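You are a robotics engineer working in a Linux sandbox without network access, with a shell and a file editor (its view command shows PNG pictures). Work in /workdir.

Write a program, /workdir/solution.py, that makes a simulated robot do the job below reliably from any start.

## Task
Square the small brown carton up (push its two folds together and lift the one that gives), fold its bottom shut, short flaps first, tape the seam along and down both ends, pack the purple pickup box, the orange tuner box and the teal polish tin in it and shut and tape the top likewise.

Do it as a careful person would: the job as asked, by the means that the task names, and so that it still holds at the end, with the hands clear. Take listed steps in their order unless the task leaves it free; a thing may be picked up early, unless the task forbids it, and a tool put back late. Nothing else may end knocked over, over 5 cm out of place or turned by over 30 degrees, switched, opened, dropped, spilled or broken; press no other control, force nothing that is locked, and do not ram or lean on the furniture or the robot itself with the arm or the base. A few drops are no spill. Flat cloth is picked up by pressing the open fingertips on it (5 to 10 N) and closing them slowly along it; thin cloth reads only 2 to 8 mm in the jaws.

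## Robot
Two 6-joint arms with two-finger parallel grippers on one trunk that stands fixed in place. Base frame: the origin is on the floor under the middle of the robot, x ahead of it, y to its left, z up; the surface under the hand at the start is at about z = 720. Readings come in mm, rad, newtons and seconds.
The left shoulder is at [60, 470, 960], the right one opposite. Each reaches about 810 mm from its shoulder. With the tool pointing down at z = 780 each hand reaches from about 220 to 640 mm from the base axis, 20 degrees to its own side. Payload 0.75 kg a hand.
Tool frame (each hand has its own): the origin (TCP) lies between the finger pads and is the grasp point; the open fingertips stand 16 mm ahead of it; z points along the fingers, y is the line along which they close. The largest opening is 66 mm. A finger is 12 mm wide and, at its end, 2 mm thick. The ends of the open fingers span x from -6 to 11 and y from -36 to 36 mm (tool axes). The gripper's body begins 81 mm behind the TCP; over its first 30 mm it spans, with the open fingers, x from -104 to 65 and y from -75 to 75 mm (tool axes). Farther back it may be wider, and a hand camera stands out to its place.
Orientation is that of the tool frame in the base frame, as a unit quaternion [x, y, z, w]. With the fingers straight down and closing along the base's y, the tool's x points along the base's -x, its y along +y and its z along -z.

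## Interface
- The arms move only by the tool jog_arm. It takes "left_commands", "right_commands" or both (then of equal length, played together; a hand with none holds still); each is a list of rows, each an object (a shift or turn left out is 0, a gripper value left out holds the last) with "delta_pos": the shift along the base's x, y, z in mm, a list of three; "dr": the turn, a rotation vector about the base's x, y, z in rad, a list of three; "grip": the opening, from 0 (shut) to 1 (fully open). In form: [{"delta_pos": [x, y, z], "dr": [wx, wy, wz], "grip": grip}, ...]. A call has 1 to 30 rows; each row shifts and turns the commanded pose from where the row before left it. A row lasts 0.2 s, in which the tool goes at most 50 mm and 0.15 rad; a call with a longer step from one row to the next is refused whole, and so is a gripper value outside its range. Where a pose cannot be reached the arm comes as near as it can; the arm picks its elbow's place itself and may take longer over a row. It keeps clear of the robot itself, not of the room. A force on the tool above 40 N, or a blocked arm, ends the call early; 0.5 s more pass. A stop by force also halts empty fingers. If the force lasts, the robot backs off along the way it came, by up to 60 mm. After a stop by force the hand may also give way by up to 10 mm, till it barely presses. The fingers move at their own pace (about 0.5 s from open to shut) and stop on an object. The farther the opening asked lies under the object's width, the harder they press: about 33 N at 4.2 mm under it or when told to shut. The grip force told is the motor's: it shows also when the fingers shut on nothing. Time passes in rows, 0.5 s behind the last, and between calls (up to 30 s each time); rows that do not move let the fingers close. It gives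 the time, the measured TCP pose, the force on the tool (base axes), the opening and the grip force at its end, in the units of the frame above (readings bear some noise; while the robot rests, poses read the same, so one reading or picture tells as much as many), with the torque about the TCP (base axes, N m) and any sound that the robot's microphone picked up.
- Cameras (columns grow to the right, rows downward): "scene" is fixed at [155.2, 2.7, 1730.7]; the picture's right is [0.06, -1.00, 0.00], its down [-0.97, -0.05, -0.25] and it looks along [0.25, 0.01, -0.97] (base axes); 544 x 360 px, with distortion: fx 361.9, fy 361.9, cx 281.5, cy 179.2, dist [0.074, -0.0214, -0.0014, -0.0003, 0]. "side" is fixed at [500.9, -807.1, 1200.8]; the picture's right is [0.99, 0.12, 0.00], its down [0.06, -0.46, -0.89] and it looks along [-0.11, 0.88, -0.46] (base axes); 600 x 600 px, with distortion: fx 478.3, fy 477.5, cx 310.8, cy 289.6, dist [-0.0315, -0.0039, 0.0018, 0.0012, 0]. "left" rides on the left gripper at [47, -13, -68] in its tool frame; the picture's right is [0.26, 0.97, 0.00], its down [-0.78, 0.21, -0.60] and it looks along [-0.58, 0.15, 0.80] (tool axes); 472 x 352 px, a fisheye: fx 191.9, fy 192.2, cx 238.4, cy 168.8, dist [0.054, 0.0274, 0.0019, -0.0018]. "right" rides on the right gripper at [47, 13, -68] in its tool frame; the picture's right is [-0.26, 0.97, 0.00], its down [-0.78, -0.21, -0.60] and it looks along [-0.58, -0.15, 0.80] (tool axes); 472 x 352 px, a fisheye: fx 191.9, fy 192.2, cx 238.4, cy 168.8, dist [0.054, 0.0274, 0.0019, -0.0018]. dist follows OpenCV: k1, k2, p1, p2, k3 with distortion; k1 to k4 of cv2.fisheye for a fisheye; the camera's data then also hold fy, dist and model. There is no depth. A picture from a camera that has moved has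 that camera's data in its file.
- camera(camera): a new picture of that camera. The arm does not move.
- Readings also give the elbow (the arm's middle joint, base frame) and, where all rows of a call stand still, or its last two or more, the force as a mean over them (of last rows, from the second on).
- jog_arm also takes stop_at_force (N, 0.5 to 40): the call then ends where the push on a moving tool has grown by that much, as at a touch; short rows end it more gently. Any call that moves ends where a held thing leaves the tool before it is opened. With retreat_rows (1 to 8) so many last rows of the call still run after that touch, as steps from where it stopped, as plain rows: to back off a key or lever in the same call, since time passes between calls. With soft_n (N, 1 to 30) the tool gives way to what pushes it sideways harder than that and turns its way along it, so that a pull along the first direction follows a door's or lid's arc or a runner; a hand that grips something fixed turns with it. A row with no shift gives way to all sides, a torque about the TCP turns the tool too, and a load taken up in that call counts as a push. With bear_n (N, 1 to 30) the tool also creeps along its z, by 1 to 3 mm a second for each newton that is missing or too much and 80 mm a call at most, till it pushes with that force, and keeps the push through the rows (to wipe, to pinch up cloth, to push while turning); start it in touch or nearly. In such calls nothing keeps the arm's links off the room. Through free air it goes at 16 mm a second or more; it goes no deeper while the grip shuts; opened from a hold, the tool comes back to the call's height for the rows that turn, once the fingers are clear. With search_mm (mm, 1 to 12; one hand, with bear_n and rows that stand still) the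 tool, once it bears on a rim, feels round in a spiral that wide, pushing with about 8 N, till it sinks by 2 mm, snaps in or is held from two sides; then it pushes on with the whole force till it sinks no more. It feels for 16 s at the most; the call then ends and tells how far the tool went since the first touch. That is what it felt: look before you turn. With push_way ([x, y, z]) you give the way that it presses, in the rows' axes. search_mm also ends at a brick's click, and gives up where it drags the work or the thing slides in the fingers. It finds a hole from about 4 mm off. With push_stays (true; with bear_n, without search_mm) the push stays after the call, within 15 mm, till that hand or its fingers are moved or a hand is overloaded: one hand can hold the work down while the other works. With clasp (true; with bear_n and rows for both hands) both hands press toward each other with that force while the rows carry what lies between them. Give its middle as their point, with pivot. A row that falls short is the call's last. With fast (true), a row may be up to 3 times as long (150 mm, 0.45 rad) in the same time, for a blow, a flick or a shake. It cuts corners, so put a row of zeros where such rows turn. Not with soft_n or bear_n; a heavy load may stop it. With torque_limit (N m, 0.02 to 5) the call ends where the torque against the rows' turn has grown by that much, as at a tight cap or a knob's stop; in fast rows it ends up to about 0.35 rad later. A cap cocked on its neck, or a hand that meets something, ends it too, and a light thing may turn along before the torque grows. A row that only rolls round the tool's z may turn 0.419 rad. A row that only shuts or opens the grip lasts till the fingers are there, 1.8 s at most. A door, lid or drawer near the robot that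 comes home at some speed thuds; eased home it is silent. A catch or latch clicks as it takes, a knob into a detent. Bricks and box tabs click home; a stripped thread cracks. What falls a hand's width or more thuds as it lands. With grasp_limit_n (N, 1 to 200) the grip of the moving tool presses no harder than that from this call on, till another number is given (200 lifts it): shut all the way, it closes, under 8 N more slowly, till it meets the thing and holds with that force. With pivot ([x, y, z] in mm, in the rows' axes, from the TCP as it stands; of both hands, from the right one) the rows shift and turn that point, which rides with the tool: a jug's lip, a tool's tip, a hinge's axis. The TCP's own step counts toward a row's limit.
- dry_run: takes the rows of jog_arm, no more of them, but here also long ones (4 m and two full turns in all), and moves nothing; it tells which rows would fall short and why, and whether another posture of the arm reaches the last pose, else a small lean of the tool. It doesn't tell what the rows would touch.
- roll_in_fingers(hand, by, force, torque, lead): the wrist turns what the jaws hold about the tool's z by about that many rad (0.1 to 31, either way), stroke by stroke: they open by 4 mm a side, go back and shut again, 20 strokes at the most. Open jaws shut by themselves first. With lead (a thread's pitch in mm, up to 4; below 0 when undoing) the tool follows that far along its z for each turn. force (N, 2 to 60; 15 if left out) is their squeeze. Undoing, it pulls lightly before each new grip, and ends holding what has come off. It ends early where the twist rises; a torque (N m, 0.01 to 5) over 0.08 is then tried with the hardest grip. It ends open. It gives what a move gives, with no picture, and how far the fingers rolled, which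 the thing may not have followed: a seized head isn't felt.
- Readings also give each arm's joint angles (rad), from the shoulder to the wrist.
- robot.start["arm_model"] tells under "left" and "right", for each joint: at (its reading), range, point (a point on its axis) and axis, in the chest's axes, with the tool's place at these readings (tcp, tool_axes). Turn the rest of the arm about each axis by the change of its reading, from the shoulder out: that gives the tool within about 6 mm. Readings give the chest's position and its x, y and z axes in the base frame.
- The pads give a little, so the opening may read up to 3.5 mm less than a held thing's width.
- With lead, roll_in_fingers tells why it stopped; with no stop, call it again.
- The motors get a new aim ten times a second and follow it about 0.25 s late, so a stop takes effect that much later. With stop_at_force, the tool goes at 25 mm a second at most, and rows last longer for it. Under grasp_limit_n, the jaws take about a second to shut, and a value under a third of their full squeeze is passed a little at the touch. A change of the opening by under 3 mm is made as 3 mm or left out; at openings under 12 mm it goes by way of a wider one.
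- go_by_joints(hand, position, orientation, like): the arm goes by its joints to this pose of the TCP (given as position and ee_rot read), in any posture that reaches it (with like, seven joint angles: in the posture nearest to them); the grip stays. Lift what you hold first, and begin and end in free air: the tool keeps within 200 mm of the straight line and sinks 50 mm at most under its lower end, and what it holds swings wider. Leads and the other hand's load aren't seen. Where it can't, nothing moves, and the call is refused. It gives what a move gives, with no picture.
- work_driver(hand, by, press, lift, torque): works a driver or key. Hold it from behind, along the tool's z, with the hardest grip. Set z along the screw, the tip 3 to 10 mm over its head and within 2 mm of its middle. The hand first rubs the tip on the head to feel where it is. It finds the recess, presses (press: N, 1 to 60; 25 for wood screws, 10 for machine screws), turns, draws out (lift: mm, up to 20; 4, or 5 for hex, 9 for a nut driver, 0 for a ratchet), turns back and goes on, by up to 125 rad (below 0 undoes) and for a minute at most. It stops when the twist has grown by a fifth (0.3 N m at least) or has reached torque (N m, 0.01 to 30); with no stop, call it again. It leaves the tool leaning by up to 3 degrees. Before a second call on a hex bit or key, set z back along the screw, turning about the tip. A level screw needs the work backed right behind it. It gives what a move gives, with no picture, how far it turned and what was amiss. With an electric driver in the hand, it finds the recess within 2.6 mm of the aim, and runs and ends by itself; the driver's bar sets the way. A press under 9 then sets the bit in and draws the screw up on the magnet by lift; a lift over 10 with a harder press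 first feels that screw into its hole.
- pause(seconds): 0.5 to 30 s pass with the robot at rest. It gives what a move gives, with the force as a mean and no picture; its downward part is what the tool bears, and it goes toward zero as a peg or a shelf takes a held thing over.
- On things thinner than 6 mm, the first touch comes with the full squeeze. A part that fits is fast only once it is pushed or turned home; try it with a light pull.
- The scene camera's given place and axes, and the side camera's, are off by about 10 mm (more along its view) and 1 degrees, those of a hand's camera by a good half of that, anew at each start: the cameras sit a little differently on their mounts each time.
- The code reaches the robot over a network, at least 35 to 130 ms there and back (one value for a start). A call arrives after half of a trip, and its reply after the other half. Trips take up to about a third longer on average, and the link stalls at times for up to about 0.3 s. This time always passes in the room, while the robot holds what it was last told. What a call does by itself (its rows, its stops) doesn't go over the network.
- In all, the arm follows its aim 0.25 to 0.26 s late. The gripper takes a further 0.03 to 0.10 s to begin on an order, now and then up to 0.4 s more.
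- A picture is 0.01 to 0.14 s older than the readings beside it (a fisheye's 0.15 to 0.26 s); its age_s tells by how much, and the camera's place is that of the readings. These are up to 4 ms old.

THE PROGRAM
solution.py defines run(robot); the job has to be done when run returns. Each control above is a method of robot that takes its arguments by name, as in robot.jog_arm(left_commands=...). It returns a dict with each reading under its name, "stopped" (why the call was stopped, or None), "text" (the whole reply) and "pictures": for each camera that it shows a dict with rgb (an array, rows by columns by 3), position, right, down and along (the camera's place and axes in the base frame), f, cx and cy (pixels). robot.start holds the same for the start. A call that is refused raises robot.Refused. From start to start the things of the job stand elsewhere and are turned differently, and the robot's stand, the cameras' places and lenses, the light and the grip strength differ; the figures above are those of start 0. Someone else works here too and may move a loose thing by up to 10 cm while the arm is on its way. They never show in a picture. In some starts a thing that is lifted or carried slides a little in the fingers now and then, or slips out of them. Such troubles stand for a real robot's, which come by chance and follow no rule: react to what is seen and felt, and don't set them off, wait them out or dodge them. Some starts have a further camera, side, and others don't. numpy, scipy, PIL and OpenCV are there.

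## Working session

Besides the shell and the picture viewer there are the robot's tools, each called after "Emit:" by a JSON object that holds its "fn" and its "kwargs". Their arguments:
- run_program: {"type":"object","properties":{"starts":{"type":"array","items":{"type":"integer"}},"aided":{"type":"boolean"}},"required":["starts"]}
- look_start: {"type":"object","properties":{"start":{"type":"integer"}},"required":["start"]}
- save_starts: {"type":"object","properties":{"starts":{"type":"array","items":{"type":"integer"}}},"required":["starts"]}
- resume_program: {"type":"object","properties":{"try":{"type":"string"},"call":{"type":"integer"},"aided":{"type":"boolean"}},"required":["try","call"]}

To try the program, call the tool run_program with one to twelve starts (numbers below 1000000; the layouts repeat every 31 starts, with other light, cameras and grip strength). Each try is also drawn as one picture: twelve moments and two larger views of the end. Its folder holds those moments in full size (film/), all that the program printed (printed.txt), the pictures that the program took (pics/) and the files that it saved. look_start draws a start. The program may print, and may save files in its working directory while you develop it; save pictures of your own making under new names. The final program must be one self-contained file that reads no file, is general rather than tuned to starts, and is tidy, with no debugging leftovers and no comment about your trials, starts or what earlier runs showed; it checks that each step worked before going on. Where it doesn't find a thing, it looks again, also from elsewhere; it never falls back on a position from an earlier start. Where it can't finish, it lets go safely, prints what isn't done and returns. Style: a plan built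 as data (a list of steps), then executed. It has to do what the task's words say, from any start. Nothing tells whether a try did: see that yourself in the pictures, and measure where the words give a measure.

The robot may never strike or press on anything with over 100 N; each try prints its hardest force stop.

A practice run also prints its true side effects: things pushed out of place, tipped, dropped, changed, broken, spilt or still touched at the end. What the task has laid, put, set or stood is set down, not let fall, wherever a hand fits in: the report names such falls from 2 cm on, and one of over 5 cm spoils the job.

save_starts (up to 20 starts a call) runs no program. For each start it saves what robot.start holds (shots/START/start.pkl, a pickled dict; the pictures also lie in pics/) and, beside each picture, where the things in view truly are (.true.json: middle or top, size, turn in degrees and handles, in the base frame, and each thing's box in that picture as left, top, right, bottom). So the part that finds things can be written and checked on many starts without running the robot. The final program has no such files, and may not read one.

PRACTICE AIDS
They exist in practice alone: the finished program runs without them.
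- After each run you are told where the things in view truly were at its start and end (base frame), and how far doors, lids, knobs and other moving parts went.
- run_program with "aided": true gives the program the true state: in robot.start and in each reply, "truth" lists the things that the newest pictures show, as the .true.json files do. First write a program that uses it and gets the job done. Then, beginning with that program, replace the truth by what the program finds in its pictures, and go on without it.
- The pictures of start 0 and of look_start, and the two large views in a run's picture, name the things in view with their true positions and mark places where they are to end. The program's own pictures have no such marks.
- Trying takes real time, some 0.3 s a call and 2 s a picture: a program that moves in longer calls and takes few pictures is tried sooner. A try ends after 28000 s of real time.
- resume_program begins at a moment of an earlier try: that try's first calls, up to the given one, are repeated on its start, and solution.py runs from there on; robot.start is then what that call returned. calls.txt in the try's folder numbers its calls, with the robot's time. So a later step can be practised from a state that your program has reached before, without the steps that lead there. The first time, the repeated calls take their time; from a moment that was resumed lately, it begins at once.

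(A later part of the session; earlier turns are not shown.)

```bash
cd /workdir; cat src/i_tape.py; cat src/z_dev.py
```

```text
# ---------------------------------------------------------------------------------------------------------------------
# Taping. The gun runs from the right end to the left one, held from the near side.
# ---------------------------------------------------------------------------------------------------------------------
TAPING = (388, -148, -49)
PITCH, LIFTED, SEAT = 40, 27, -4.5
ON_TOP, ON_END = 11.5, LONG / 2 + CARD + 12

# Stages of the roller: along the seam, above the flaps, the gun's lean ahead, the push ahead and down, and how far it
# is aimed to the far side to make up for the gun's twisting in the jaws.
READY = [(-190, 50, -10), (-150, 22, -15), (-140, -56, -15)]
FIRST_END = [(-ON_END, -56, -15, 4, 0, 2), (-ON_END, -56, -15, 8, 0, 5), (-ON_END, -4, -15, 8, 0, 9)]
FIRST_CORNER = [(-ON_END, -4, -14, 0, 0, 2), (-135, 24, -14)]
FIRST_HALF = [(-60, ON_TOP, 0, 1, 5, 7), (-12, ON_TOP, 0, 1, 5, 7), (-12, ON_TOP, 0, 0, 5, 7)]
SECOND_HALF = [(40, ON_TOP, 10, 1, 6, 8), (70, ON_TOP, 28, 2, 6, 9), (88, ON_TOP, 45, 1, 6, 11), (108, ON_TOP, 53, 1, 6, 12)]
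SECOND_CORNER = [(120, 13, 53, 0, 1, 12), (144, 8, 53, 0, 0, 4)]
SECOND_END = [(ON_END, -16, 54, -4, 0, 3), (ON_END, -16, 54, -8, 0, 7), (ON_END, -35, 54, -8, 1, 11), (ON_END, -62, 48, -8, 1, 13)]
CUT = [(ON_END, -62, 41, -7, 0, 12), (ON_END, -61, 34, -7, 0, 12), (ON_END + 3, -60, 26, -6, 0, 10)]
AWAY = [(160, -50, 25), (160, 60, 20)]


def held_gun(pitch):
    """The gun in the tool's axes, pitched so far toward the fingertips."""
    axes = np.column_stack([vec(cosd(pitch), 0, sind(pitch)), -Y, vec(sind(pitch), 0, -cosd(pitch))])
    return Gun(-axes @ Gun.GRIP, axes)


def twisted(held, R, force):
    """The held gun as it prises the jaws apart under its weight and a push of the roller."""
    moment = np.cross(held.point(*Gun.ROLL), R.T @ -Z * held.weight) + np.cross(held.point(*Gun.ROLLER), R.T @ -force)
    angle = np.sign(moment[2]) * np.interp(abs(moment[2]), (0, 300, 600, 1100, 2000), (0, 1.5, 8, 15, 18))
    return held.moved(np.r_[np.zeros(3), held.axes[2] * angle - Y * abs(angle) / 6])


def rolling(carton, held, along, height, lean, ahead=0, down=0, aside=0):
    travel = -carton.axes[:, 0]
    u, w = -Z * cosd(lean) - travel * sind(lean), Z * sind(lean) - travel * cosd(lean)
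    axes, force = np.column_stack([u, w, np.cross(u, w)]), travel * ahead - Z * down
    gun = twisted(held, axes @ held.axes.T, force)
    point = carton.middle + Z * (LONG_HINGE + CARD / 2 + height) + travel * along + np.cross(travel, Z) * aside
    return Pose.touching(point, axes @ gun.axes.T, gun.point(*Gun.ROLLER), None, force)


def lifting(gun, pitch, twist, draw=0):
    """The hand's way down to the handle, and up with it while the roller's end stays on the table, drawn so far back."""
    def raised(steep):
        axes = flat @ turn(Y, steep)
        shift = (flat - axes) @ vec(199, 0, -21) - flat[:, 0] * np.interp(steep, (0, 24), (0, draw))
        return Pose(gun.point(*Gun.GRIP) + shift, axes @ held_gun(min(steep, pitch)).axes.T)

    flat = turn(Z, twist) @ gun.axes
    return [replace(raised(0) + Z * 110, gap=52), *map(raised, np.linspace(0, pitch + LIFTED, 7))]


def carrying(low, ready, held, sense):
    """From the gun's home to the carton, keeping it so steep that it does not pivot in the fingers."""
    before, after = (azimuth(pose.R @ held.axes[:, 2]) for pose in (low, ready))
    whole, hub = (after - before) % 360 - 360 * (sense < 0), ready.p - vec(0, 70, 0)
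    start = low + Z * 80
    return [replace(start.turned(Z, whole * share, start.p), p=start.p + (hub - start.p) * (share, share, share ** 0.5))
            for share in np.linspace(0, 1, 7)] + [ready]


def fetching(job, gun, held, twist, draw, sense):
    lift = lifting(gun, 90 - np.degrees(np.arccos(held.axes[2, 0])), twist, draw)
    return lift, carrying(lift[-1], rolling(job.carton, held, *READY[0]), held, sense)


def best_fetch(job, gun, held, limit=16):
    """The twist of the hand against the handle, how far it draws the gun back, and the sense in which the wrist then rolls."""
    def cost(choice):
        path = sum(fetching(job, gun, held, *choice), [])
        room = job.right.track(in_step({job.right: path}, 200, 50)[job.right], False)[1]
        return lack(room, 0.09) + abs(choice[0]) / 30 + choice[1] / 300

    return min(product(range(-limit, limit + 1, 2), (0, 30, 60, 90), (1, -1)), key=cost)


def holding_down(carton, along, aside, stance, gap):
    """The left hand's way onto the shut flaps, so far along the seam and toward the far side."""
    travel = -carton.axes[:, 0]
    point = carton.middle + Z * (LONG_HINGE + CARD / 2) + travel * along + np.cross(travel, Z) * aside
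    pose = Pose.touching(point, aim(carton.yaw + stance[0], *stance[1:]), TIP_LOW, gap)
    return [pose + Z * (25 if aside else 62), replace(pose, force=-Z * 6), replace(pose, force=-Z * 18)]


def gun_below(job):
    """A last look at the lying gun, from just above its handle."""
    before, (view,) = job.things['gun'], job.views(job.right, fixed=())
    if not job.spot_in(view, 'gun', before, before.middle, 40) or norm(job.things['gun'].middle - before.middle) > 22:
        raise Trouble('the gun has moved')
    return job.things['gun']


def grip_handle(job, grip, force):
    """Grasp the lying gun. If someone else has moved it, it now belongs where it lies."""
    if job.gun_left and norm(job.things['gun'].middle - job.gun_left.middle) > 25:
        job.gun_home = job.things['gun']
    job.gun_left = None
    job.settle({job.right: grip + Z * 8}, speed=70)
    job.feel(job.right, grip + -Z * 5)
    job.move({job.right: grip}, speed=20)
    job.grasp(job.right, 'gun', 14, 30, force)


def take_gun(job):
    """Lift the handle in a light grip till the gun has its pitch, then hold it fast and bring it to the carton."""
    hand, held, gun = job.right, held_gun(PITCH), job.things['gun']
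    twist, draw, sense = best_fetch(job, gun, held)
    job.reach(hand, sum(fetching(job, gun, held, twist, draw, sense), []), 'gun')
    twist += gun.yaw - gun_below(job).yaw
    (_, grip, *lift), carry = fetching(job, job.things['gun'], held, twist, draw, sense)
    grip_handle(job, grip, 15)
    rg(job, 'grasped %s %s/%s' % (twist, sense, draw))
    hand.held = held
    job.settle({hand: lift}, speed=60, spin=15)
    rg(job, 'raised')
    job.grasp(hand, 'gun', 14, 30)
    job.move({hand: carry}, spin=30)
    rg(job, 'ready')


def put_gun_back(job):
    hand, travel = job.right, -job.carton.axes[:, 0]
    (above, flat, *lift, raised), carry = fetching(job, job.gun_home, hand.held, *best_fetch(job, job.gun_home, hand.held, 20))
    over = carry[-1] + travel * ((hand.goal.point(hand.held.point(*Gun.ROLLER)) - carry[-1].point()) @ travel)
    nearest = min(range(len(carry)), key=lambda k: norm(turn_between(carry[k].R, hand.goal.R)))
    way = [over + Z * 35, carry[-1] + Z * 35] * (nearest >= len(carry) - 2) + carry[nearest::-1]
    job.move({hand: [*way, raised + Z * 10]}, spin=30)
    job.settle({hand: raised + Z * 3}, speed=30)
    rg(job, 'over home')
    job.grip({hand: 0}, grasp_limit_n=15)
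    job.move({hand: lift[::-1]}, speed=50, spin=14)
    hand.held = None
    job.settle({hand: flat + Z * 3}, speed=25)
    rg(job, 'down')
    job.let_go(hand, 52)
    job.things['gun'] = job.gun_home
    job.move({hand: above}, speed=90)


def slide_gun(job, goal):
    """Take the lying gun by its handle and slide it to the goal, turned as nearly like it as the wrist allows."""
    def sliding(gun, twists):
        return [*lifting(gun, 0, twists[0])[:2], lifting(goal, 0, twists[1])[1]]

    hand, gun = job.right, job.things['gun']
    twists = min(product(range(-16, 17, 8), repeat=2),
                 key=lambda twists: job.effort({hand: sliding(gun, twists)}, 'gun') + np.abs(twists).sum() / 50)
    job.reach(hand, sliding(gun, twists), 'gun')
    _, grip, end = sliding(gun_below(job), twists)
    grip_handle(job, grip, 200)
    job.settle({hand: end}, speed=40, spin=12)
    rg(job, 'slid')
    job.let_go(hand, 52)
    job.things['gun'] = goal
    job.shift({hand: Z * 110}, speed=90)
    job.find_again('gun')


def straighten_gun(job):
    """Slide the gun to where it was taken from, if it has come down elsewhere."""
    for _ in range(3):
        gun, home = job.things['gun'], job.gun_home
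        if norm(gun.middle - home.middle) < 34 and abs(wrap(gun.yaw - home.yaw)) < 24:
            job.gun_left = gun
            return
        slide_gun(job, home)
    raise Trouble('the gun does not slide into its place')


def follow_gun(job):
    """See with the right hand's own camera how the gun has shifted in its jaws."""
    hand, (view,) = job.right, job.views(job.right, fixed=())
    gun = before = twisted(hand.held, hand.at.R, np.zeros(3)).carried(hand.at)
    for _ in range(3):
        gun, clear = on_handle(gun, view)
    job.noted('gun', gun, Fit(0, clear, 0, 0, 0))
    if clear > 1.5 and norm(gun.point(*Gun.ROLLER) - before.point(*Gun.ROLLER)) < 45:
        shift, turned = gun.point(*Gun.GRIP) - before.point(*Gun.GRIP), turn_between(before.axes, gun.axes)
        hand.held = hand.held.moved(np.r_[shift @ before.axes, turned @ before.axes])


def look_at_gun(job, seat=0):
    """See how far the gun has slid and pitched in the right hand. Across the handle the jaws seat it."""
    hand, views = job.right, job.views(job.left, fixed=['scene'])
    views[1].leave_out(job.carton.faces()[:4].reshape(-1, 3), 2)
    (slid, _, sunk, pitched, _), share = tinted(twisted(hand.held, hand.at.R, np.zeros(3)).carried(hand.at), views)
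    if share < 0.5:
        raise Trouble('the gun does not sit in the hand as it should')
    hand.held = hand.held.moved([slid, seat, sunk, 0, pitched, 0])
    job.noted('gun', twisted(hand.held, hand.at.R, np.zeros(3)).carried(hand.at), Fit(0, share, 0, 0, 0))


def hold_down(job, along, aside, stances, gap, stages):
    """Press the left fingers on the flaps, clear of the right hand and the gun at the stages."""
    left, right = job.hands
    busy = right.track([rolling(job.carton, right.held, *stage) for stage in stages], False)[0]
    boxes = job.obstacles('carton') + [box for q in busy for box in right.boxes(q)]
    stance = min(stances, key=lambda stance: round(strain(left, holding_down(job.carton, along, aside, stance, gap), boxes)[0], 1))
    job.reach(left, holding_down(job.carton, along, aside, stance, gap), 'carton')
    above, *press = holding_down(job.carton if aside else job.check('carton', left), along, aside, stance, gap)
    job.settle({left: above})
    job.move({left: press}, speed=35)
    sh(job, 'held %s' % (stance,), left)
    job.things['carton'] = job.carton.bent(90, 90, 90, 90)


def roll(job, stages, speed=30, move=Job.move):
    for stage in stages:
        move(job, {job.right: rolling(job.carton, job.right.held, *stage)}, speed=speed, spin=14)
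        rg(job, stage)
        if abs(job.right.miss @ job.carton.axes[:, 0]) > 34:
            raise Trouble('the roller is not where it should be on the carton')


def roll_on(job, stages):
    """Roll, and listen for the tape coming off the roll."""
    job.sounds = ''
    roll(job, stages)
    if 'rip' not in job.sounds:
        raise Trouble('the tape does not take hold')


def land_on_top(job):
    """Set the roller down just beyond the first edge; farther on, if it drops off the edge."""
    for along in (-85, -72, -60):
        roll(job, [(along, 24, -6, 0, 0, 3)], move=Job.settle)
        roll(job, [(along, ON_TOP, -6, 0, 5, 4)])
        if job.right.miss[2] > -5:
            return
        roll(job, FIRST_CORNER[-1:])
    raise Trouble('the roller does not come to rest on the flaps')


def land_on_end(job):
    """Bring the roller against the second end just under the edge; lower, if it rides up. The stages from there on."""
    for height in (-16, -25, -34):
        roll(job, [(144, height, 53, 0, 0, -1)], move=Job.settle)
        stages = [(stage[0], min(stage[1], height), *stage[2:]) for stage in SECOND_END]
        roll(job, [(ON_END - 4, height, 54, 0, 0, 1), (ON_END, height, 54, -3, 0, 3)])
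        if job.right.miss @ job.carton.axes[:, 0] < 12:
            return stages
        roll(job, SECOND_CORNER[-1:])
    raise Trouble('the roller does not come to rest on the end')


def tape_first_half(job):
    hold_down(job, 40, 0, [(0, 42), (0, 38), (0, 47)], JAWS, FIRST_HALF[-1:])
    roll(job, READY[1:2], 80, Job.settle)
    job.check('carton', job.left)
    held = job.right.held; follow_gun(job); job.right.held = held
    look_at_gun(job, SEAT)
    roll(job, READY[2:], 60, Job.settle)
    roll_on(job, FIRST_END)
    roll(job, FIRST_CORNER)
    follow_gun(job)
    land_on_top(job)
    roll_on(job, FIRST_HALF)


def tape_second_half(job):
    left = job.left
    job.release(left)
    job.shift({left: Z * 30 - job.carton.axes[:, 0] * 25}, speed=60)
    job.shift({left: np.cross(Z, job.carton.axes[:, 0]) * 110}, speed=90)
    hold_down(job, 10, 53, product((-45, -55, -35), (54, 48, 60), (-45, 0)), 0, FIRST_HALF[-1:] + SECOND_HALF + CUT[:1])
    roll_on(job, SECOND_HALF)
    roll(job, SECOND_CORNER)
    follow_gun(job)
    roll_on(job, land_on_end(job))
    roll(job, CUT)
    roll(job, AWAY, 70)
    job.release(left)
    job.shift({left: Z * 60})
    job.park(left)


def stripe(view, start, end, across):
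    """The share of the way from start to end on which a band of strong colour stands out from the card beside it."""
    offsets = np.arange(-62, 63, 2.0)
    pixels = view.camera.pixel(np.linspace(start, end, 12)[:, None] + offsets[:, None] * across)
    strength = sample(view.redness + view.yellowness, pixels)
    contrast = max((np.median(strength[:, abs(offsets - middle) < 16], 1) - np.median(strength[:, abs(offsets - middle) > 32], 1)
                    for middle in range(-16, 17, 4)), key=np.mean)
    log('  stripe', view.name, (contrast * 100).round())
    return np.mean(contrast > 0.15)


def taped(job):
    """Whether the flaps stay flat, and tape shows along the seam and down both ends."""
    carton = job.carton
    if min(carton.bends[carton.upper_end, [FRONT, BACK]]) < 78:
        return False
    top, along, across = carton.middle + Z * LONG_HINGE, carton.axes[:, 0], np.cross(Z, carton.axes[:, 0])
    shares = [stripe(job.views(fixed=['scene'])[0], top - along * 96, top + along * 96, across)]
    for hand in job.hands:
        job.reach(hand, [replace(from_end(carton, hand, (0, 48), -90, 70, 30), gap=JAWS)])
        edge = top - along * hand.side * (LONG / 2 + CARD)
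        shares.append(stripe(job.views(hand, fixed=())[0], edge - Z * 8, edge - Z * 44, across))
    job.park()
    return min(shares) > 0.8


def tape(job):
    if taped(job):
        return
    bring(job, *TAPING)
    job.find_again('gun')
    take_gun(job)
    tape_first_half(job)
    tape_second_half(job)
    put_gun_back(job)
    job.find_again('gun')
    job.see('carton', job.carton, job.carton.bent(52, 87, 52, 87))
    if not taped(job):
        raise Trouble('the tape does not hold the seam and both ends')


# ===== development harness =====
import builtins, glob, io, os, pickle, time, traceback
np.set_printoptions(precision=1, suppress=True, linewidth=200)
def log(*a):
    t = ' '.join(str(np.round(x, 1)) if isinstance(x, (float, np.floating)) else str(x) for x in a)
    t = re.sub(r'\s+', ' ', t).replace('[ ', '[').replace(' ]', ']'); t = re.sub(r'\.([\] ])', r'\1', t).replace('-0 ', '0 ').replace('-0]', '0]')
    with open('log.txt', 'a') as f: builtins.print(SPY.n, t, file=f)
print = log
class _P(pickle.Pickler):
    def persistent_id(s, o):
        if isinstance(o, Spy): return 'robot'
        if isinstance(o, type) and globals().get(o.__name__) is o: return o.__name__
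class _U(pickle.Unpickler):
    def persistent_load(s, i): return globals().get('SPY') if i == 'robot' else globals()[i]
def dumps(o): f = io.BytesIO(); _P(f).dump(o); return f.getvalue()
def loads(b): return _U(io.BytesIO(b)).load()
class Spy:
    def __init__(s, robot): s.r, s.n, s.truth, s.start, s.Refused, s.job, s.shots = robot, 0, {}, robot.start, robot.Refused, None, []; s.take(robot.start)
    def take(s, r):
        for t in r.get('truth') or []:
            k = t['name'].replace('small brown ', ''); old = s.truth.get(k)
            if old and 'centre' in t and not k.startswith(('carton', 'red')) and norm(vec(*t['centre']) - old['centre']) > 12 and not any(h.holds for h in s.job.hands): s.moved = getattr(s, 'moved', []) + [(s.n, k)]
            s.truth[k] = dict(t, n=s.n)
    def __getattr__(s, name):
        if name not in ('jog_arm', 'camera', 'pause', 'go_by_joints'): raise AttributeError(name)
        def call(**k):
            try: r = getattr(s.r, name)(**k)
            except s.Refused as e: s.n += 1; log('  REFUSED', name, str(e)[:150]); raise
            s.n += 1; s.take(r)
            extra = [l for l in r['text'].split('\n') if l and not l.startswith(('clock', 'left_', 'right_', 'chest', 'left joints', 'right joints', 'stops so far', 'stopped in'))]
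            if name != 'camera' and (extra or r['stopped'] and 'as was asked' not in r['stopped']): log('  !', (r['stopped'] or '')[:110], ' '.join(extra)[:160])
            if name == 'camera' and s.job:
                pickle.dump((r['pictures'][k['camera']], s.truth, dumps(s.job.hands)), open('s%04d_%s.pkl' % (s.n, k['camera']), 'wb'))
            return r
        return call
NAMES = {'carton': 'carton', 'board': 'order board', 'purple box': 'purple pickup box', 'orange box': 'orange tuner box', 'tin': 'teal polish tin', 'gun': 'red tape gun'}
def true_carton(T, shear=90, still=False):
    ALL = T
    T = {k[7:]: t for k, t in T.items() if k.startswith('carton ') and 'pivot' in t}
    n = max(t.get('n', 0) for t in T.values()); T = {k: t for k, t in T.items() if t.get('n', 0) == n or still}
    th = [180 - t['now'] if k == 'back wall' else t['now'] for k, t in T.items() if k.endswith('wall')]
    m = Carton(vec(0, 0, 0), np.eye(3), th[0] if th else shear, np.zeros((2, 4))); A, B = [], []; g = m.slant; o = np.cross(g, Z)
    for k, t in T.items():
        w = k.split()
        if w[1] == 'wall': p, ax = m.at(*{'right': (1, -1), 'back': (1, 1), 'left': (-1, 1)}[w[0]]), Z
        else:
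            e = 1 if w[1] == 'bottom' else -1; m.bends[(e + 1) // 2, ['front', 'right', 'back', 'left'].index(w[0])] = t['now']
            p, ax = {'front': (m.at(0, -1, e * 50.5) - Y * 1.7, -X), 'back': (m.at(0, 1, e * 50.5) + Y * 1.7, X), 'right': (m.at(1, 0, e * 47) + o * 1.7, -g), 'left': (m.at(-1, 0, e * 47) - o * 1.7, g)}[w[0]]; ax = ax * e
        A += [p - ax * 30, p + ax * 30]; B += [vec(*t['pivot']) - vec(*t['axis']) * 30, vec(*t['pivot']) + vec(*t['axis']) * 30]
    A, B = np.array(A), np.array(B)
    if np.linalg.svd(A - A.mean(0))[1][1] < 10: return true_carton(ALL, shear, True) if not still else m
    R = Rotation.align_vectors(B - B.mean(0), A - A.mean(0))[0].as_matrix()
    if abs(R[2, 2]) > 0.7 and R[:, 0] @ heading(-55) < 0: return Carton(B.mean(0) - R @ A.mean(0), R * (-1, -1, 1), m.shear, np.roll(m.bends, 2, 1))
    return Carton(B.mean(0) - R @ A.mean(0), R, m.shear, m.bends)
def true_things(t):
    out = {'carton': true_carton(t, still=True)}
    for k, o in {**goods(), 'board': Block(vec(0, 0, TABLE + 4.5), np.eye(3), vec(150, 290, 9), 'any'), 'gun': Gun(vec(0, 0, TABLE + 29), np.eye(3))}.items():
        if NAMES[k] in t: out[k] = o.placed(vec(*t[NAMES[k]]['centre']), t[NAMES[k]]['yaw'])
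    return out

def gauge(job, p=None):
    if not hasattr(job, 'shift0'):
        T = true_things(SPY.truth); ks = [k for k in ('carton', 'board') if k in T]; job.shift0 = np.mean([(job.things[k].middle - T[k].middle) * (1, 1, 0) for k in ks[:1]], 0)
    return job.shift0
def truth_of(job, name):
    if name == 'carton': t = true_carton(SPY.truth, job.carton.shear)
    else:
        T = SPY.truth[NAMES[name]]; t = job.things[name].placed(vec(*T['centre']), T['yaw']); t.middle[2] = T['centre'][2]; t.tilt = T['tilt']
    t.middle = t.middle + getattr(job, 'shift0', 0); return t
def told(c):
    tip = np.degrees(np.arccos(np.abs(c.axes[2]).max()))
    return 'C%s d%.0f%s th%.0f%s' % (c.middle.round().astype(int), c.yaw, ' tip%.0f' % tip if tip > 1.5 else '', c.shear, ''.join(' %s%s' % (n, b.round().astype(int)) for n, b in zip('TB', c.bends) if np.abs(b).max() > 2.5 and b.min() < 87))
def sh(job, tag='', *hands):
    log(tag, *['%s e%s f%s%s' % (h.name[0], (h.at.p - h.goal.p).round(), h.force.round(), ' o%.0f' % h.gap if h.gap < 65 else '') for h in hands], told(truth_of(job, 'carton')) if SPY.truth else '')
def rs(job, tag):
    if not SPY.truth: return
    c = truth_of(job, 'carton'); way = unit(at_height(job.carton.axes[:, 0], 0)); F = np.array([way, Z]); o = []
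    P = [c.at(a, b) for a in (-1, 1) for b in (-1, 1)]; pair = max((P[0], P[3]), (P[1], P[2]), key=lambda p: norm(p[0] - p[1]) * (1 if c.shear < 90 else -1)); pair = sorted(pair, key=lambda p: p @ way)
    for h, p in zip(job.hands, pair): o += [h.name[0], 'tip%s e%s f%s' % ((F @ (h.at.point(TIP_HIGH) - p)).round(), (F @ h.miss).round(), (F @ h.force).round())]
    log(tag, *o, 'z', np.sort([p[2] - TABLE for p in P])[:2].round(), 'near %.0f' % (pair[0][2] - TABLE), 'th%.0f' % c.shear, 'x%.0f' % (job.left.miss @ np.cross(Z, way)))
def gun_true(t, guess):
    from scipy.optimize import least_squares
    c = vec(*t['centre']); hv = vec(*t['handles'][0]) - c
    def res(r):
        R = guess @ rotation(r); u = R[:, 0]
        return np.r_[R @ vec(-93.8, -18.2, 0) - hv, np.degrees(np.arccos(np.clip(R[2, 2], -1, 1))) - t['tilt'], 2 * np.hypot(u[0], u[1]) * wrap(azimuth(u) - t['yaw']), (np.abs(R[2]) @ vec(307, 125, 58) - np.diff(t['foot_top_z'])) / 2, r / 100]
    return Gun(c, guess @ rotation(least_squares(res, np.zeros(3)).x))
def true_gun(job):
    h = job.right; g = gun_true(SPY.truth['red tape gun'], (h.held.carried(h.at) if h.held else job.things.get('gun', job.gun_home)).axes); return replace(g, middle=g.middle + job.shift0)
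def rg(job, tag):
    if not SPY.truth: return log(tag)
    h = job.right; g = true_gun(job); c = truth_of(job, 'carton'); T = -at_height(c.axes[:, 0], 0); F = np.array([T, np.cross(T, Z), Z]); r = F @ (g.point(*Gun.ROLLER) - c.middle - Z * 52.3); G = g.within(h.at)
    e = turn_between(held_gun(PITCH).axes, G.axes) @ G.axes
    log(re.sub(r'\.\d+|,', '', str(tag)), 'R%s L%.0f t%.0f y%.0f' % (r.round(), np.degrees(np.arctan2(-g.axes[:, 0] @ T, -g.axes[2, 0])), np.degrees(g.axes[2, 2]), np.degrees(g.axes[:, 2] @ T)), 'in', (G.point(*Gun.GRIP) @ G.axes).round(), e.round(), 'e%s f%s o%.0f' % ((F @ h.miss).round(), (F @ h.force).round(), h.gap), 'C%s d%.0f' % (c.middle[:2].round(), c.yaw), c.bends[c.upper_end, ::2].round() if c.bends[c.upper_end, ::2].min() < 88 else '')
def ri(job, tag, h, name):
    if not SPY.truth: return log(tag)
    t = SPY.truth[NAMES[name]]; c = truth_of(job, 'carton'); m = vec(*t['centre']) + job.shift0; F = turn(Z, c.yaw)
    log(tag, h.name[0], 'e%s f%s o%.0f' % (h.miss.round(), h.force.round(), h.gap), 'in', (h.at.R.T @ (m - h.at.p)).round(), 'C', ((m - c.middle) @ F).round()[:2], 'z', t['foot_top_z'], 'tilt', t['tilt'], 'dy%.0f' % wrap(t['yaw'] - azimuth(h.at.R[:, 1]) + 90, 180), 'C%s d%.0f' % (c.middle[:2].round(), c.yaw), '' if t['n'] == SPY.n else 'old')
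def noted(job, name, found, result):
    if not SPY.truth or name != 'carton' and NAMES[name] not in SPY.truth: return log('  look', name, 'm%.2f n%d' % (result.match, result.count), told(found) if name == 'carton' else found.middle.round())
    if not hasattr(job, 'shift0'): return
    if name == 'gun' and job.right.held:
        t = true_gun(job); return log('  look gun m%.2f n%d' % (result.match, result.count), 'roller err', ((found.point(*Gun.ROLLER) - t.point(*Gun.ROLLER)) @ t.axes).round(), (turn_between(t.axes, found.axes) @ t.axes).round())
    t = truth_of(job, name); e = np.r_[(found.middle - t.middle)[:2], 0 if name == 'tin' else wrap(found.yaw - t.yaw, 180)]
    log('  look', name[:6], 'm%.2f n%d' % (result.match, result.count), 'err', e.round(), *(('th%.0f' % (found.shear - t.shear), '' if t.lying else (found.bends - t.bends)[t.upper_end].round(), told(t)) if name == 'carton' else ()))
Job.noted = noted
def noted_trouble(job, e):
    log('TROUBLE', '' if isinstance(e, Trouble) else 'CRASH ' + repr(e), [(f.name, f.lineno) for f in traceback.extract_tb(e.__traceback__)[1:5]], getattr(SPY, 'moved', '')); job.views(*job.hands); sh(job, '', *job.hands)
Job.noted_trouble = noted_trouble
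def run(robot):
    global SPY
    SPY = Spy(robot); job = SPY.job = Job(SPY); first = 0; marks = {}
    for f in glob.glob('/workdir/runs/%s/marks.pkl' % globals().get('RESUME', 'none')):
        for n, (k, blob, truth) in pickle.load(open(f, 'rb')).items():
            old = loads(blob)
            if abs(old.reply['clock'] - robot.start['clock']) < 3 and all(norm(h.reading.p - g.reading.p) < 1 for h, g in zip(old.hands, job.hands)) and n:
                SPY.n, first, SPY.job, SPY.truth = n, k, old, {**truth, **{k: dict(t, n=n) for k, t in SPY.truth.items()}}; marks = {m: v for m, v in pickle.load(open(f, 'rb')).items() if m <= n}; log('resumed', f, k)
    job = SPY.job
    try:
        for k, (what, do, *arguments) in list(enumerate(PLAN))[first:globals().get('LAST')]:
            job.reply = {key: v for key, v in job.reply.items() if key != 'pictures'}; marks[SPY.n] = (k, dumps(job), dict(SPY.truth)); pickle.dump(marks, open('marks.pkl', 'wb'))
            t0 = time.process_time(); log('==', k, what, 't%d' % job.reply['clock'])
            if not globals().get('RETRY'): do(job, *arguments)
            elif not attempt(job, what, do, *arguments): raise Trouble('gave up')
            if k == 0 and SPY.truth:
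                T = true_things(SPY.truth); gauge(job); log('  gauge', job.shift0, *[n[0] + str(np.r_[(t.middle - T[n].middle - job.shift0)[:2], 0 if n == 'tin' else wrap(t.yaw - T[n].yaw, 180)].round()) for n, t in job.things.items() if n in T])
        job.reply = {key: v for key, v in job.reply.items() if key != 'pictures'}; marks[SPY.n] = (k + 1, dumps(job), dict(SPY.truth)); pickle.dump(marks, open('marks.pkl', 'wb'))
        log('== end t%d cpu%d' % (job.reply['clock'], time.process_time()), getattr(SPY, 'moved', ''))
    except Exception as e:
        log('FAILED', repr(e) if isinstance(e, Trouble) else traceback.format_exc()[-500:], [(f.name, f.lineno) for f in traceback.extract_tb(e.__traceback__)[2:5]], getattr(SPY, 'moved', '')); job.views(*job.hands); sh(job, '', *job.hands)
```

```bash
cd /workdir; cat src/g_square.py src/h_flaps.py
```

```text
# ---------------------------------------------------------------------------------------------------------------------
# Squaring the carton up and standing it on end
# ---------------------------------------------------------------------------------------------------------------------
WORK = (385, -135, -57)
PUSH, DIP = 18, 48
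OPENING = [(8, PUSH), (14, PUSH), (20, 15), (30, 10), (38, 7), *((angle, 5) for angle in range(45, 121, 5)), (125, 6), (131, 7)]


def squeezing(fold, way, angle, widest, push):
    """Both hands at the folds of the lying carton, which stands open by the angle and has been open by the widest."""
    share, rise = np.interp(widest, (40, 100), (0, 1)), 0.75 * max(0, angle - 90)
    hinge = at_height(fold, TABLE) + way * (LONG + 45 * share)
    hang = Z * np.interp(angle, (45, 70), (0, 10))
    near = hinge + hang / 2 - LONG * (way * cosd(rise) - Z * sind(rise))
    far = hinge + hang + Z * 2 + SHORT * (way * cosd(angle - rise) + Z * sind(angle - rise))
    force = unit(far - near) * push
    backstop = aim(azimuth(way), np.interp(widest, (40, 75, 125), (18, 40, 44)))
    lifter = aim(azimuth(-way), np.interp(angle, (45, 90, 125), (24, 56, 66)))
    return (Pose.touching(near - way * 12 + Z * min(4, 20 * share), backstop, TIP_LOW, 40,
                          force * 0.75 - Z * 14 * (widest <= 40 and push > 0)),
            Pose.touching(far, lifter, TIP_HIGH, 40, -force))


def opening_paths(job, carton):
    way = carton.axes[:, 0]
    fold = carton.at(-1, -1) - way * 9
    first = squeezing(fold, way, carton.shear, carton.shear, 0)
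    stages = [squeezing(fold, way, angle, angle, push) for angle, push in ((2, PUSH), (40, 7), (75, 5), (100, 5), (131, 7))]
    return job.both([(first[0] + Z * 60, first[1] + (way * 18 + Z * 60)), *stages, squeezing(fold, way, 60, 131, 0)])


def raising(job, carton):
    """The right hand's way to a pinch on the lying carton's short bottom flap, and on with it till it stands."""
    out, goal = carton.axes[:, 2], standing_carton(*job.work, BOTTOM).moved([0, 0, 180])
    x, z = out * sind(DIP) - carton.slant * cosd(DIP), -out * cosd(DIP) - carton.slant * sind(DIP)
    pinch = Pose(carton.hinge(RIGHT, BOTTOM)[0] + out * (FLAP - 22) - carton.slant * 12, np.column_stack([x, np.cross(z, x), z]), 40)
    whole = turn_between(carton.axes, goal.axes)
    stages = [replace(carton, middle=carton.middle + Z * 60)] + [
        replace(carton, middle=at_height(carton.middle + (goal.middle - carton.middle) * share, TABLE + 185),
                axes=rotation(whole * share) @ carton.axes) for share in np.linspace(0, 1, 7)[1:]]
    return [pinch + (Z * 40 - z * 66), pinch.back(60), pinch] + [carton.holding(pinch, stage) for stage in [*stages, goal]]


def opening_effort(job, carton):
    tube = carton.moved([*carton.axes[:2, 0] * 36, 0]).sheared(82)
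    return (job.effort(opening_paths(job, carton), 'carton') + job.effort({job.right: raising(job, tube)}, 'carton') / 2
            + lack(room_for(carton, job.obstacles('carton')), 25) + lack(room_for(tube, [PLATE, *job.obstacles('carton')]), 25))


def dragging(job, carton, goal):
    """The cost and the poses of pressing on the flat carton and sliding it to the goal. A turn takes both hands."""
    def paths(bearing):
        off_axis = bearing - whole / 2 - carton.yaw
        reach = 1 / max(abs(cosd(off_axis)) / 155, abs(sind(off_axis)) / 102)
        spokes = {job.left: (0, reach, 12), job.right: (180, 100, 10)} if abs(whole) > 1 else {job.right: (94, 0, 0)}
        poses = {hand: [] for hand in spokes}
        for share, (hand, (offset, radius, tilt)) in product(np.linspace(0, 1, 5), spokes.items()):
            spoke = bearing + offset + whole * (share - 0.5)
            point = at_height(carton.middle + (goal.middle - carton.middle) * share + heading(spoke) * radius, TABLE + 9)
            poses[hand].append(Pose.touching(point, aim(spoke + 180, tilt), TIP_LOW, JAWS, -Z * (8 if radius else 13)))
        poses = {hand: [replace(path[0] + Z * 50, force=(0, 0, 0)), *path] for hand, path in poses.items()}
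        return job.effort(poses, 'carton') + abs(bearing - 116) / 200, poses

    whole = wrap(goal.yaw - carton.yaw)
    return min(map(paths, (116, 102, 88)), key=lambda option: option[0])


def drag(job, goal):
    _, paths = dragging(job, job.carton, goal)
    for hand, path in paths.items():
        job.reach(hand, path, 'carton')
    job.check('carton')
    job.settle({hand: path[0] + -Z * 36 for hand, path in paths.items()})
    for hand, path in paths.items():
        job.feel(hand, path[1])
    job.settle({hand: path[1:] for hand, path in paths.items()}, within=4, speed=45, spin=14)
    sh(job, 'slid to %s %d' % (goal.middle.round(), goal.yaw), *paths)
    job.release(*paths)
    job.shift({hand: Z * 50 for hand in paths})
    job.see('carton', goal)


def with_gun_aside(job, best_place):
    """The least cost of a piece of work and its place, after sliding the gun aside if it is in the way."""
    roomier, aside, best = copy(job), job.gun_home.moved([0, -95, 0]), best_place(job)
    roomier.things = {**job.things, 'gun': aside}
    if best[0] > 1 and best_place(roomier)[0] < best[0] - 0.6:
        slide_gun(job, aside)
        return best_place(job)
    return best


def lay_out(job):
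    """Slide the flat carton to where both hands have room to square it up."""
    def placed(place, yaw):
        return job.carton.placed(vec(*place[:2], 0), yaw)

    def turning_effort(place):
        room = min(room_for(placed(place, yaw + needed * share), job.obstacles('carton')) for share in np.linspace(0, 1, 7))
        return dragging(job, placed(place, yaw), placed(place, yaw + stroke))[0] + lack(room, 20) + norm(place - here) / 400

    def best_place(job):
        return minimise(lambda values: opening_effort(job, placed(values, values[2])),
                        range(385, 480, 30), range(-240, -90, 35), range(-100, -50, 15))

    if not job.carton.flat:
        return
    least, best = with_gun_aside(job, best_place)
    log('  best', best, round(least, 2), 'now', round(opening_effort(job, job.carton), 2))
    for slack in np.linspace(0.15, 1, 14):
        here, yaw, needed = job.carton.middle[:2], job.carton.yaw, wrap(best[2] - job.carton.yaw)
        stroke = np.clip(needed, -45, 45)
        if not job.carton.flat or opening_effort(job, job.carton) < least + slack:
            return
        cost, place = descend(lambda place: opening_effort(job, placed(place, yaw)), best[:2], (16, 16))
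        if cost < least + slack - 0.05 or abs(needed) < 3:
            if norm(here - place) < 8:
                return
            drag(job, placed(place, yaw))
        elif needed == stroke and dragging(job, job.carton, placed(best, best[2]))[0] < 0.6:
            drag(job, placed(best, best[2]))
        else:
            cost, hub = minimise(turning_effort, range(300, 440, 40), range(-220, -80, 40))
            drag(job, placed(hub, yaw + stroke * (norm(here - hub) < 16 or turning_effort(here) < cost + 0.3)))
    raise Trouble('the flat carton does not slide as it should')


def square_up(job):
    """Push the two folds together, lift the right one and bend the walls so far over that they stay open."""
    left, right = job.hands
    job.work = site(job, *WORK)
    if job.carton.shear > 62:
        return
    lay_out(job)
    for hand, path in opening_paths(job, job.carton).items():
        job.reach(hand, path, 'carton')
    carton = job.check('carton', left, right)
    way, start = carton.axes[:, 0], 2 if carton.flat else carton.shear
    fold = carton.at(-1, -1) - way * 9
    backstop, lifter = squeezing(fold, way, start, min(start, 40), 0)
    job.settle({left: backstop + Z * 11, right: lifter + (way * 18 + Z * 9)})
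    job.feel(left, backstop)
    if carton.flat:
        job.feel(right, lifter + (way * 18 - Z * 1.6))
        job.move({right: lifter + way * 18}, speed=15)
        sh(job, 'down %s %s' % (left.bias, right.bias), left, right)
        for push in (0.1, 4, 11, PUSH, PUSH):
            job.move(job.both([squeezing(fold, way, 2, 2, push)]), speed=20)
            off = right.at.p - right.goal.p
            sh(job, 'ramp', left, right)
            if left.at.p[2] > left.goal.p[2] + 5 or norm(left.at.p - left.goal.p) > 20:
                raise Trouble('the left fingers have slipped over the fold')
            right.learn(way * (off @ way))
            right.sag = right.sag - Z * np.clip(off[2] / 2, -2, 2)
    stages = [(start, 0)] * (not carton.flat) + [stage for stage in OPENING if stage[0] >= start]
    for part in (stages[:2], stages[2:5], stages[5:]):
        job.move(job.both([squeezing(fold, way, angle, angle, push) for angle, push in part]), speed=40)
        rs(job, 'th%d' % part[-1][0])
        if right.miss @ way < -24:
            raise Trouble('the right fingers have slipped over the fold')
    job.wait(9)
    job.move(job.both([squeezing(fold, way, angle, 131, max(0, angle - 70) / 18) for angle in range(125, 59, -5)]), speed=50)
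    job.shift({left: Z * 6 - way * 10, right: way * 50})
    job.shift({left: Z * 150 - way * 30, right: Z * 60})
    job.things['carton'] = tube = carton.moved([*way[:2] * 36, 0]).sheared(80)
    if job.see('carton', tube, tube.sheared(55), tube.sheared(30), tube.sheared(2)).shear <= 62:
        raise Trouble('the carton has not opened')


def make_room(job):
    """Push the lying carton along by its upper flap's edge, till the hand fits between it and the robot."""
    def room(by):
        q = hand.track(raising(job, job.carton.moved([*-out[:2] * by, 0]))[:3], False)[0]
        return hand.clearance(q, [], 40).min()

    hand = job.right
    for _ in range(3):
        out = job.carton.axes[:, 2]
        if room(0) > 9:
            return
        by = next((by for by in range(10, 130, 5) if room(by) > 18), 130)
        edge = Pose.touching(job.carton.hinge(BACK, BOTTOM)[0] + out * FLAP - Z * 14, aim(azimuth(-out), 12), TIP_HIGH, JAWS)
        above, ready, end = edge + (out * 22 + Z * 50), edge + out * 22, edge + -out * by
        job.reach(hand, [above, ready, end], 'carton')
        job.check('carton')
        job.settle({hand: ready}, speed=70)
        job.settle({hand: end}, speed=30)
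        sh(job, 'nudged %d' % by, hand)
        job.move({hand: [end + out * 20, end + (out * 20 + Z * 50)]}, speed=70)
        job.see('carton', job.carton.moved([*-out[:2] * by, 0]))
    raise Trouble('the carton lies too near the robot')


def stand_up(job):
    """Pinch a bottom flap and stand the carton on its top flaps."""
    hand = job.right
    if not job.carton.lying:
        return
    make_room(job)
    job.reach(hand, raising(job, job.carton), 'carton')
    _, before, pinch, *carry, end = raising(job, job.check('carton', hand))
    job.settle({hand: [before, pinch]}, speed=70)
    job.grasp(hand, 'flap', 0.3, 8)
    sh(job, 'pinched', hand)
    job.move({hand: carry[0]}, speed=70)
    job.settle({hand: [*carry[1:], end + Z * 12]}, speed=110, spin=28)
    sh(job, 'low', hand)
    job.move({hand: end}, speed=20)
    job.let_go(hand, 36)
    sh(job, 'down', hand)
    job.shift({hand: -end.R[:, 2] * 80}, speed=80)
    job.things['carton'] = stood = standing_carton(*job.work, BOTTOM)
    job.see('carton', *(stood.sheared(shear) for shear in (76, 64, 88)))


def cornering(carton, hand, tilt, back=0, push=0):
    """Open fingers astride an upright edge: the far left one for the left hand, the near right one for the right hand."""
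    along = carton.axes[:, 0] * hand.side
    across = np.cross(along, Z)
    corner = carton.middle - along * (LONG / 2 + CARD) - across * (SHORT / 2 + CARD) + Z * (34 if carton.upper_end == TOP else -12)
    return Pose.touching(corner + unit(along + across) * (20 - back), aim(azimuth(along + across), tilt), TIP_HIGH, 40,
                         unit(along * LONG + across * SHORT) * push)


def site(job, x, y, yaw):
    """A place for the standing carton, shifted sideways as far as the things beside it call for."""
    def cost(shift):
        return lack(room_for(standing_carton(x, y + shift, yaw, TOP), job.obstacles('carton', *goods())), 36) + abs(shift) / 120

    return x, y + min(range(-30, 61, 5), key=cost), yaw


def bring(job, *place):
    """Slide the standing carton to a place between both hands, unless it is near enough."""
    def path(carton, hand, tilt):
        stroke = np.clip(yaw - carton.yaw, -30, 30)
        stages = [carton.moved(np.r_[(x, y) - carton.middle[:2], stroke] * share) for share in (0, 0.5, 1)]
        return [cornering(carton, hand, tilt, 50) + Z * 60, cornering(carton, hand, tilt, 34), cornering(carton, hand, tilt, 3),
                *(cornering(stage, hand, tilt, 0, 4) for stage in stages), cornering(stages[-1], hand, tilt, 45)]

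    x, y, yaw = site(job, *place)
    for _ in range(5):
        if norm(job.carton.middle[:2] - (x, y)) < 14 and abs(yaw - job.carton.yaw) < 4:
            return
        tilts, start = {}, job.carton
        for hand in job.hands:
            tilts[hand] = min((52, 44, 60, 36), key=lambda tilt: round(job.effort({hand: path(start, hand, tilt)}, 'carton'), 1))
            job.reach(hand, path(start, hand, tilts[hand]), 'carton')
        carton = job.check('carton')
        _, ready, near, *stages, back = zip(*(path(carton, hand, tilts[hand]) for hand in job.hands))
        job.settle(job.both([ready]))
        job.move(job.both([near]), speed=40)
        sh(job, 'near', *job.hands)
        job.move(job.both(stages), speed=35, spin=10)
        sh(job, 'shoved', *job.hands)
        job.release(*job.hands)
        job.move(job.both([back, [pose + Z * 60 for pose in back]]), speed=80)
        job.see('carton', carton.placed(vec(x, y, 0), carton.yaw + np.clip(yaw - carton.yaw, -30, 30)))
    raise Trouble('the carton does not slide into place')


# ---------------------------------------------------------------------------------------------------------------------
# Folding the upper flaps of the standing carton
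# ---------------------------------------------------------------------------------------------------------------------
HANDED = 1
STANCES = list(product((0, -8, 8), (54, 48, 60)))


def pinching(carton, wall, roll, bend):
    """The hand's pose with a short flap, bent so far, between its fingers."""
    hinge, out = carton.hinge(wall)
    return Pose(hinge + Z * (FLAP - 20), aim(azimuth(out) + roll, 0)).turned(np.cross(out, Z), bend, hinge)


def set_in_place(job, goal, wall=RIGHT, bend=0):
    """Carry the carton by a short flap to the goal, then bend that flap in while turning its wall square."""
    def path(carton, roll):
        first = carton.bends[carton.upper_end, wall]
        pinch, end = (pinching(place, wall, roll, first) for place in (carton, goal.sheared(carton.shear)))
        bent = [pinching(goal.sheared(shear), wall, roll, angle)
                for shear, angle in np.linspace((carton.shear, first), (95, bend), 5)[1:] if bend]
        return [replace(pinch.back(60), gap=36), pinch, pinch + Z * 14, end + Z * 14, end, *bent]

    hand = job.right
    roll = min((90, -90), key=lambda roll: job.effort({hand: path(job.carton, roll)}, 'carton'))
    job.reach(hand, path(job.carton, roll), 'carton')
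    above, pinch, lifted, over, down, *bent = path(job.check('carton', hand), roll)
    job.settle({hand: above.toward(pinch, 0.25)}, speed=70)
    job.move({hand: pinch}, speed=60)
    job.grasp(hand, 'flap', 0.3, 8)
    job.settle({hand: [lifted, over]}, speed=60, spin=20)
    job.move({hand: down}, speed=25)
    sh(job, 'down', hand)
    if bend:
        job.move({hand: bent}, spin=16)
        job.wait(3)
        sh(job, 'bent', hand)
        job.move({hand: pinching(goal.sheared(92), wall, roll, bend * 0.55)}, spin=18)
    job.let_go(hand, 40)
    job.shift({hand: -hand.at.R[:, 2] * 80}, speed=80)
    bends = job.carton.bends[job.carton.upper_end].copy()
    bends[wall] = max(bends[wall], bend * 0.55)
    job.see('carton', *(goal.bent(*bends).sheared(shear) for shear in ((88, 79) if bend else (90,))))


def from_end(carton, hand, stance, depth, side, height, roll=0, gap=0, force=(0, 0, 0)):
    """A hand that reaches in from its own end of the carton, swerved and tilted by the stance.

    Its inner fingertip lies so far in from that end, in from the hand's own long flap, and above the hinges."""
    along = carton.axes[:, 0] * hand.side
    inward = np.cross(Z, along) * HANDED
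    R = aim(azimuth(along) + stance[0], stance[1])
    point = carton.middle + along * (depth - LONG / 2) + inward * (side - SHORT / 2) + Z * (LONG_HINGE + height)
    return Pose.touching(point, turn(np.cross(Z, inward), roll) @ R, TIP + Y * np.sign(R[:, 1] @ inward) * gap / 2, gap,
                         along * force[0] + inward * force[1] - Z * force[2])


def short_push(carton, hand, stance):
    creased = carton.bends[carton.upper_end, LEFT if hand.side > 0 else RIGHT] > 15
    arc = [from_end(carton, hand, stance, 45 * sind(bend) - 5 * cosd(bend), 70, 45 * cosd(bend) + 7 * sind(bend) - 3.5,
                    force=(push * cosd(bend), 0, push * sind(bend)))
           for bend, push in (*zip((0, 15, 30), (0, 0, 1) if creased else (3, 6, 5)), (50, 2), (70, 3), (90, 4), (104, 4))]
    return [from_end(carton, hand, stance, -35, 70, 90), from_end(carton, hand, stance, -25, 70, 42), *arc,
            from_end(carton, hand, stance, 5, 70, 45), from_end(carton, hand, stance, -35, 70, 90)]


def forking(carton, hand, stance):
    """Open fingers astride a long flap: the inner one holds the short flap down, the outer one rolls the long flap over."""
    def on_rim(roll, gap, side, push, down=14):
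        pose = from_end(carton, hand, stance, 38, side, 0, roll, gap, (0, push, down))
        finger = gripper_parts(gap, hand.side)[0 if pose.contact[1] > 0 else 1] @ pose.R.T + pose.p - pose.point()
        tips, roots, along = finger[:4], finger[8:12], carton.axes[:, 0] * hand.side
        share = (-38 - tips @ along) / ((roots - tips) @ along)
        return pose + -Z * ((tips + (roots - tips) * share[:, None])[:, 2].min() + 2)

    return [from_end(carton, hand, stance, *place, gap=JAWS) for place in ((-35, 34, 90), (-25, 34, 36), (20, 34, 30))] + [
        on_rim(*stage) for stage in ((0, 66, 34, 0), (22, 66, 35, 1), (36, 64, 37, 4), (46, 57, 39, 5), (54, 46, 42, 4),
                                     (58, 35, 44, 3), (61, 24, 46, 2), (61, 24, 46, 0, 0), (60, 36, 45, 0, 0),
                                     (58, 48, 43, 0, 0), (56, 60, 42, 0, 0))] + [
        from_end(carton, hand, stance, depth, 42, height, 56, 60) for depth, height in ((38, 9), (-30, 14), (-40, 70))]


def long_push(carton, hand, stance):
    stance = (stance[0], stance[1] - 8)
    arc = [from_end(carton, hand, stance, 100, 46 * sind(bend) - 4 * cosd(bend), 46 * cosd(bend) + 7 * sind(bend),
                    force=(0, push * cosd(bend), push * sind(bend)))
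           for bend, push in ((15, 0), (30, 2), (45, 4), (60, 5), (75, 6), (90, 8))]
    return [from_end(carton, hand, stance, 70, -20, 120), from_end(carton, hand, stance, 100, -12, 55), *arc,
            from_end(carton, hand, stance, 100, 5, 60), from_end(carton, hand, stance, 60, -10, 130)]


def take_stance(job, moves):
    """Bring both hands to where they can best make the moves, and give their paths after a last look."""
    stances = {}
    for hand in job.hands:
        stances[hand] = min(STANCES, key=lambda stance: job.effort({hand: moves(job.carton, hand, stance)}, 'carton')
                            + STANCES.index(stance) / 50)
        job.reach(hand, moves(job.carton, hand, stances[hand]), 'carton')
    log('  stances', *stances.values())
    carton = job.check('carton', *job.hands)
    return list(zip(*(moves(carton, hand, stances[hand]) for hand in job.hands)))


def follow(job, pairs, bearing=False, **options):
    """Move both hands on, then make up for how far each has been pushed aside. Bearing hands find their own height."""
    job.move(job.both(pairs), **options)
    sh(job, '', *job.hands)
    for hand in job.hands:
        hand.sag = hand.sag - np.clip(at_height(hand.miss, 0) * 0.4, -3, 3)
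        if bearing:
            hand.learn(Z * np.clip(hand.miss[2], -5, 5))


def fold_short_flaps(job):
    for wall in RIGHT, LEFT:
        if job.carton.upper_end == BOTTOM and (job.carton.bends[BOTTOM, wall] < 18 or job.carton.shear < 80):
            set_in_place(job, standing_carton(*site(job, *WORK), BOTTOM), wall, 51)
    if abs(job.carton.shear - 90) > 10:
        raise Trouble('the walls do not stand square')
    bring(job, *WORK)
    _, ready, *arc, back, clear = take_stance(job, short_push)
    job.settle(job.both([ready]))
    follow(job, arc[:3], speed=25)
    follow(job, arc[3:5], speed=30)
    follow(job, arc[5:], speed=30)
    job.wait(4)
    job.release(*job.hands)
    job.move(job.both([back, clear]), speed=80)
    bends = job.see('carton', job.carton.bent(0, 58, 0, 58)).bends[job.carton.upper_end]
    if min(bends[[LEFT, RIGHT]]) < 42:
        raise Trouble('a short flap has not stayed folded')


def fold_long_flaps(job):
    if min(job.carton.bends[job.carton.upper_end, [FRONT, BACK]]) < 27:
        _, ready, over, *rolls, loose, out, clear = take_stance(job, forking)
        job.settle(job.both([ready]))
        job.move(job.both([over]), speed=50)
        sags = [hand.sag for hand in job.hands]
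        for pair in rolls[:-4]:
            follow(job, [pair], bearing=True, speed=35, spin=20)
        job.wait(5)
        job.left.sag, job.right.sag = sags
        for pair in rolls[-4:]:
            job.move(job.both([pair]), speed=40)
            sh(job, 'eased', *job.hands)
        job.move(job.both([loose]), speed=30)
        sh(job, 'loose', *job.hands)
        job.move(job.both([out, clear]), speed=60)
        job.see('carton', *(job.carton.bent(*bends) for bends in ((33, 84, 33, 84), (15, 70, 15, 70))))
    _, ready, *arc, back, clear = take_stance(job, long_push)
    job.settle(job.both([ready]))
    for part in (arc[:2], arc[2:4], arc[4:]):
        follow(job, part, speed=30)
    job.wait(5)
    job.release(*job.hands)
    job.move(job.both([back, clear]), speed=80)
    bends = job.see('carton', *(job.carton.bent(*bends) for bends in ((54, 87, 54, 87), (30, 80, 30, 80)))).bends[job.carton.upper_end]
    if min(bends[[FRONT, BACK]]) < 42:
        raise Trouble('a long flap has not stayed folded')
```

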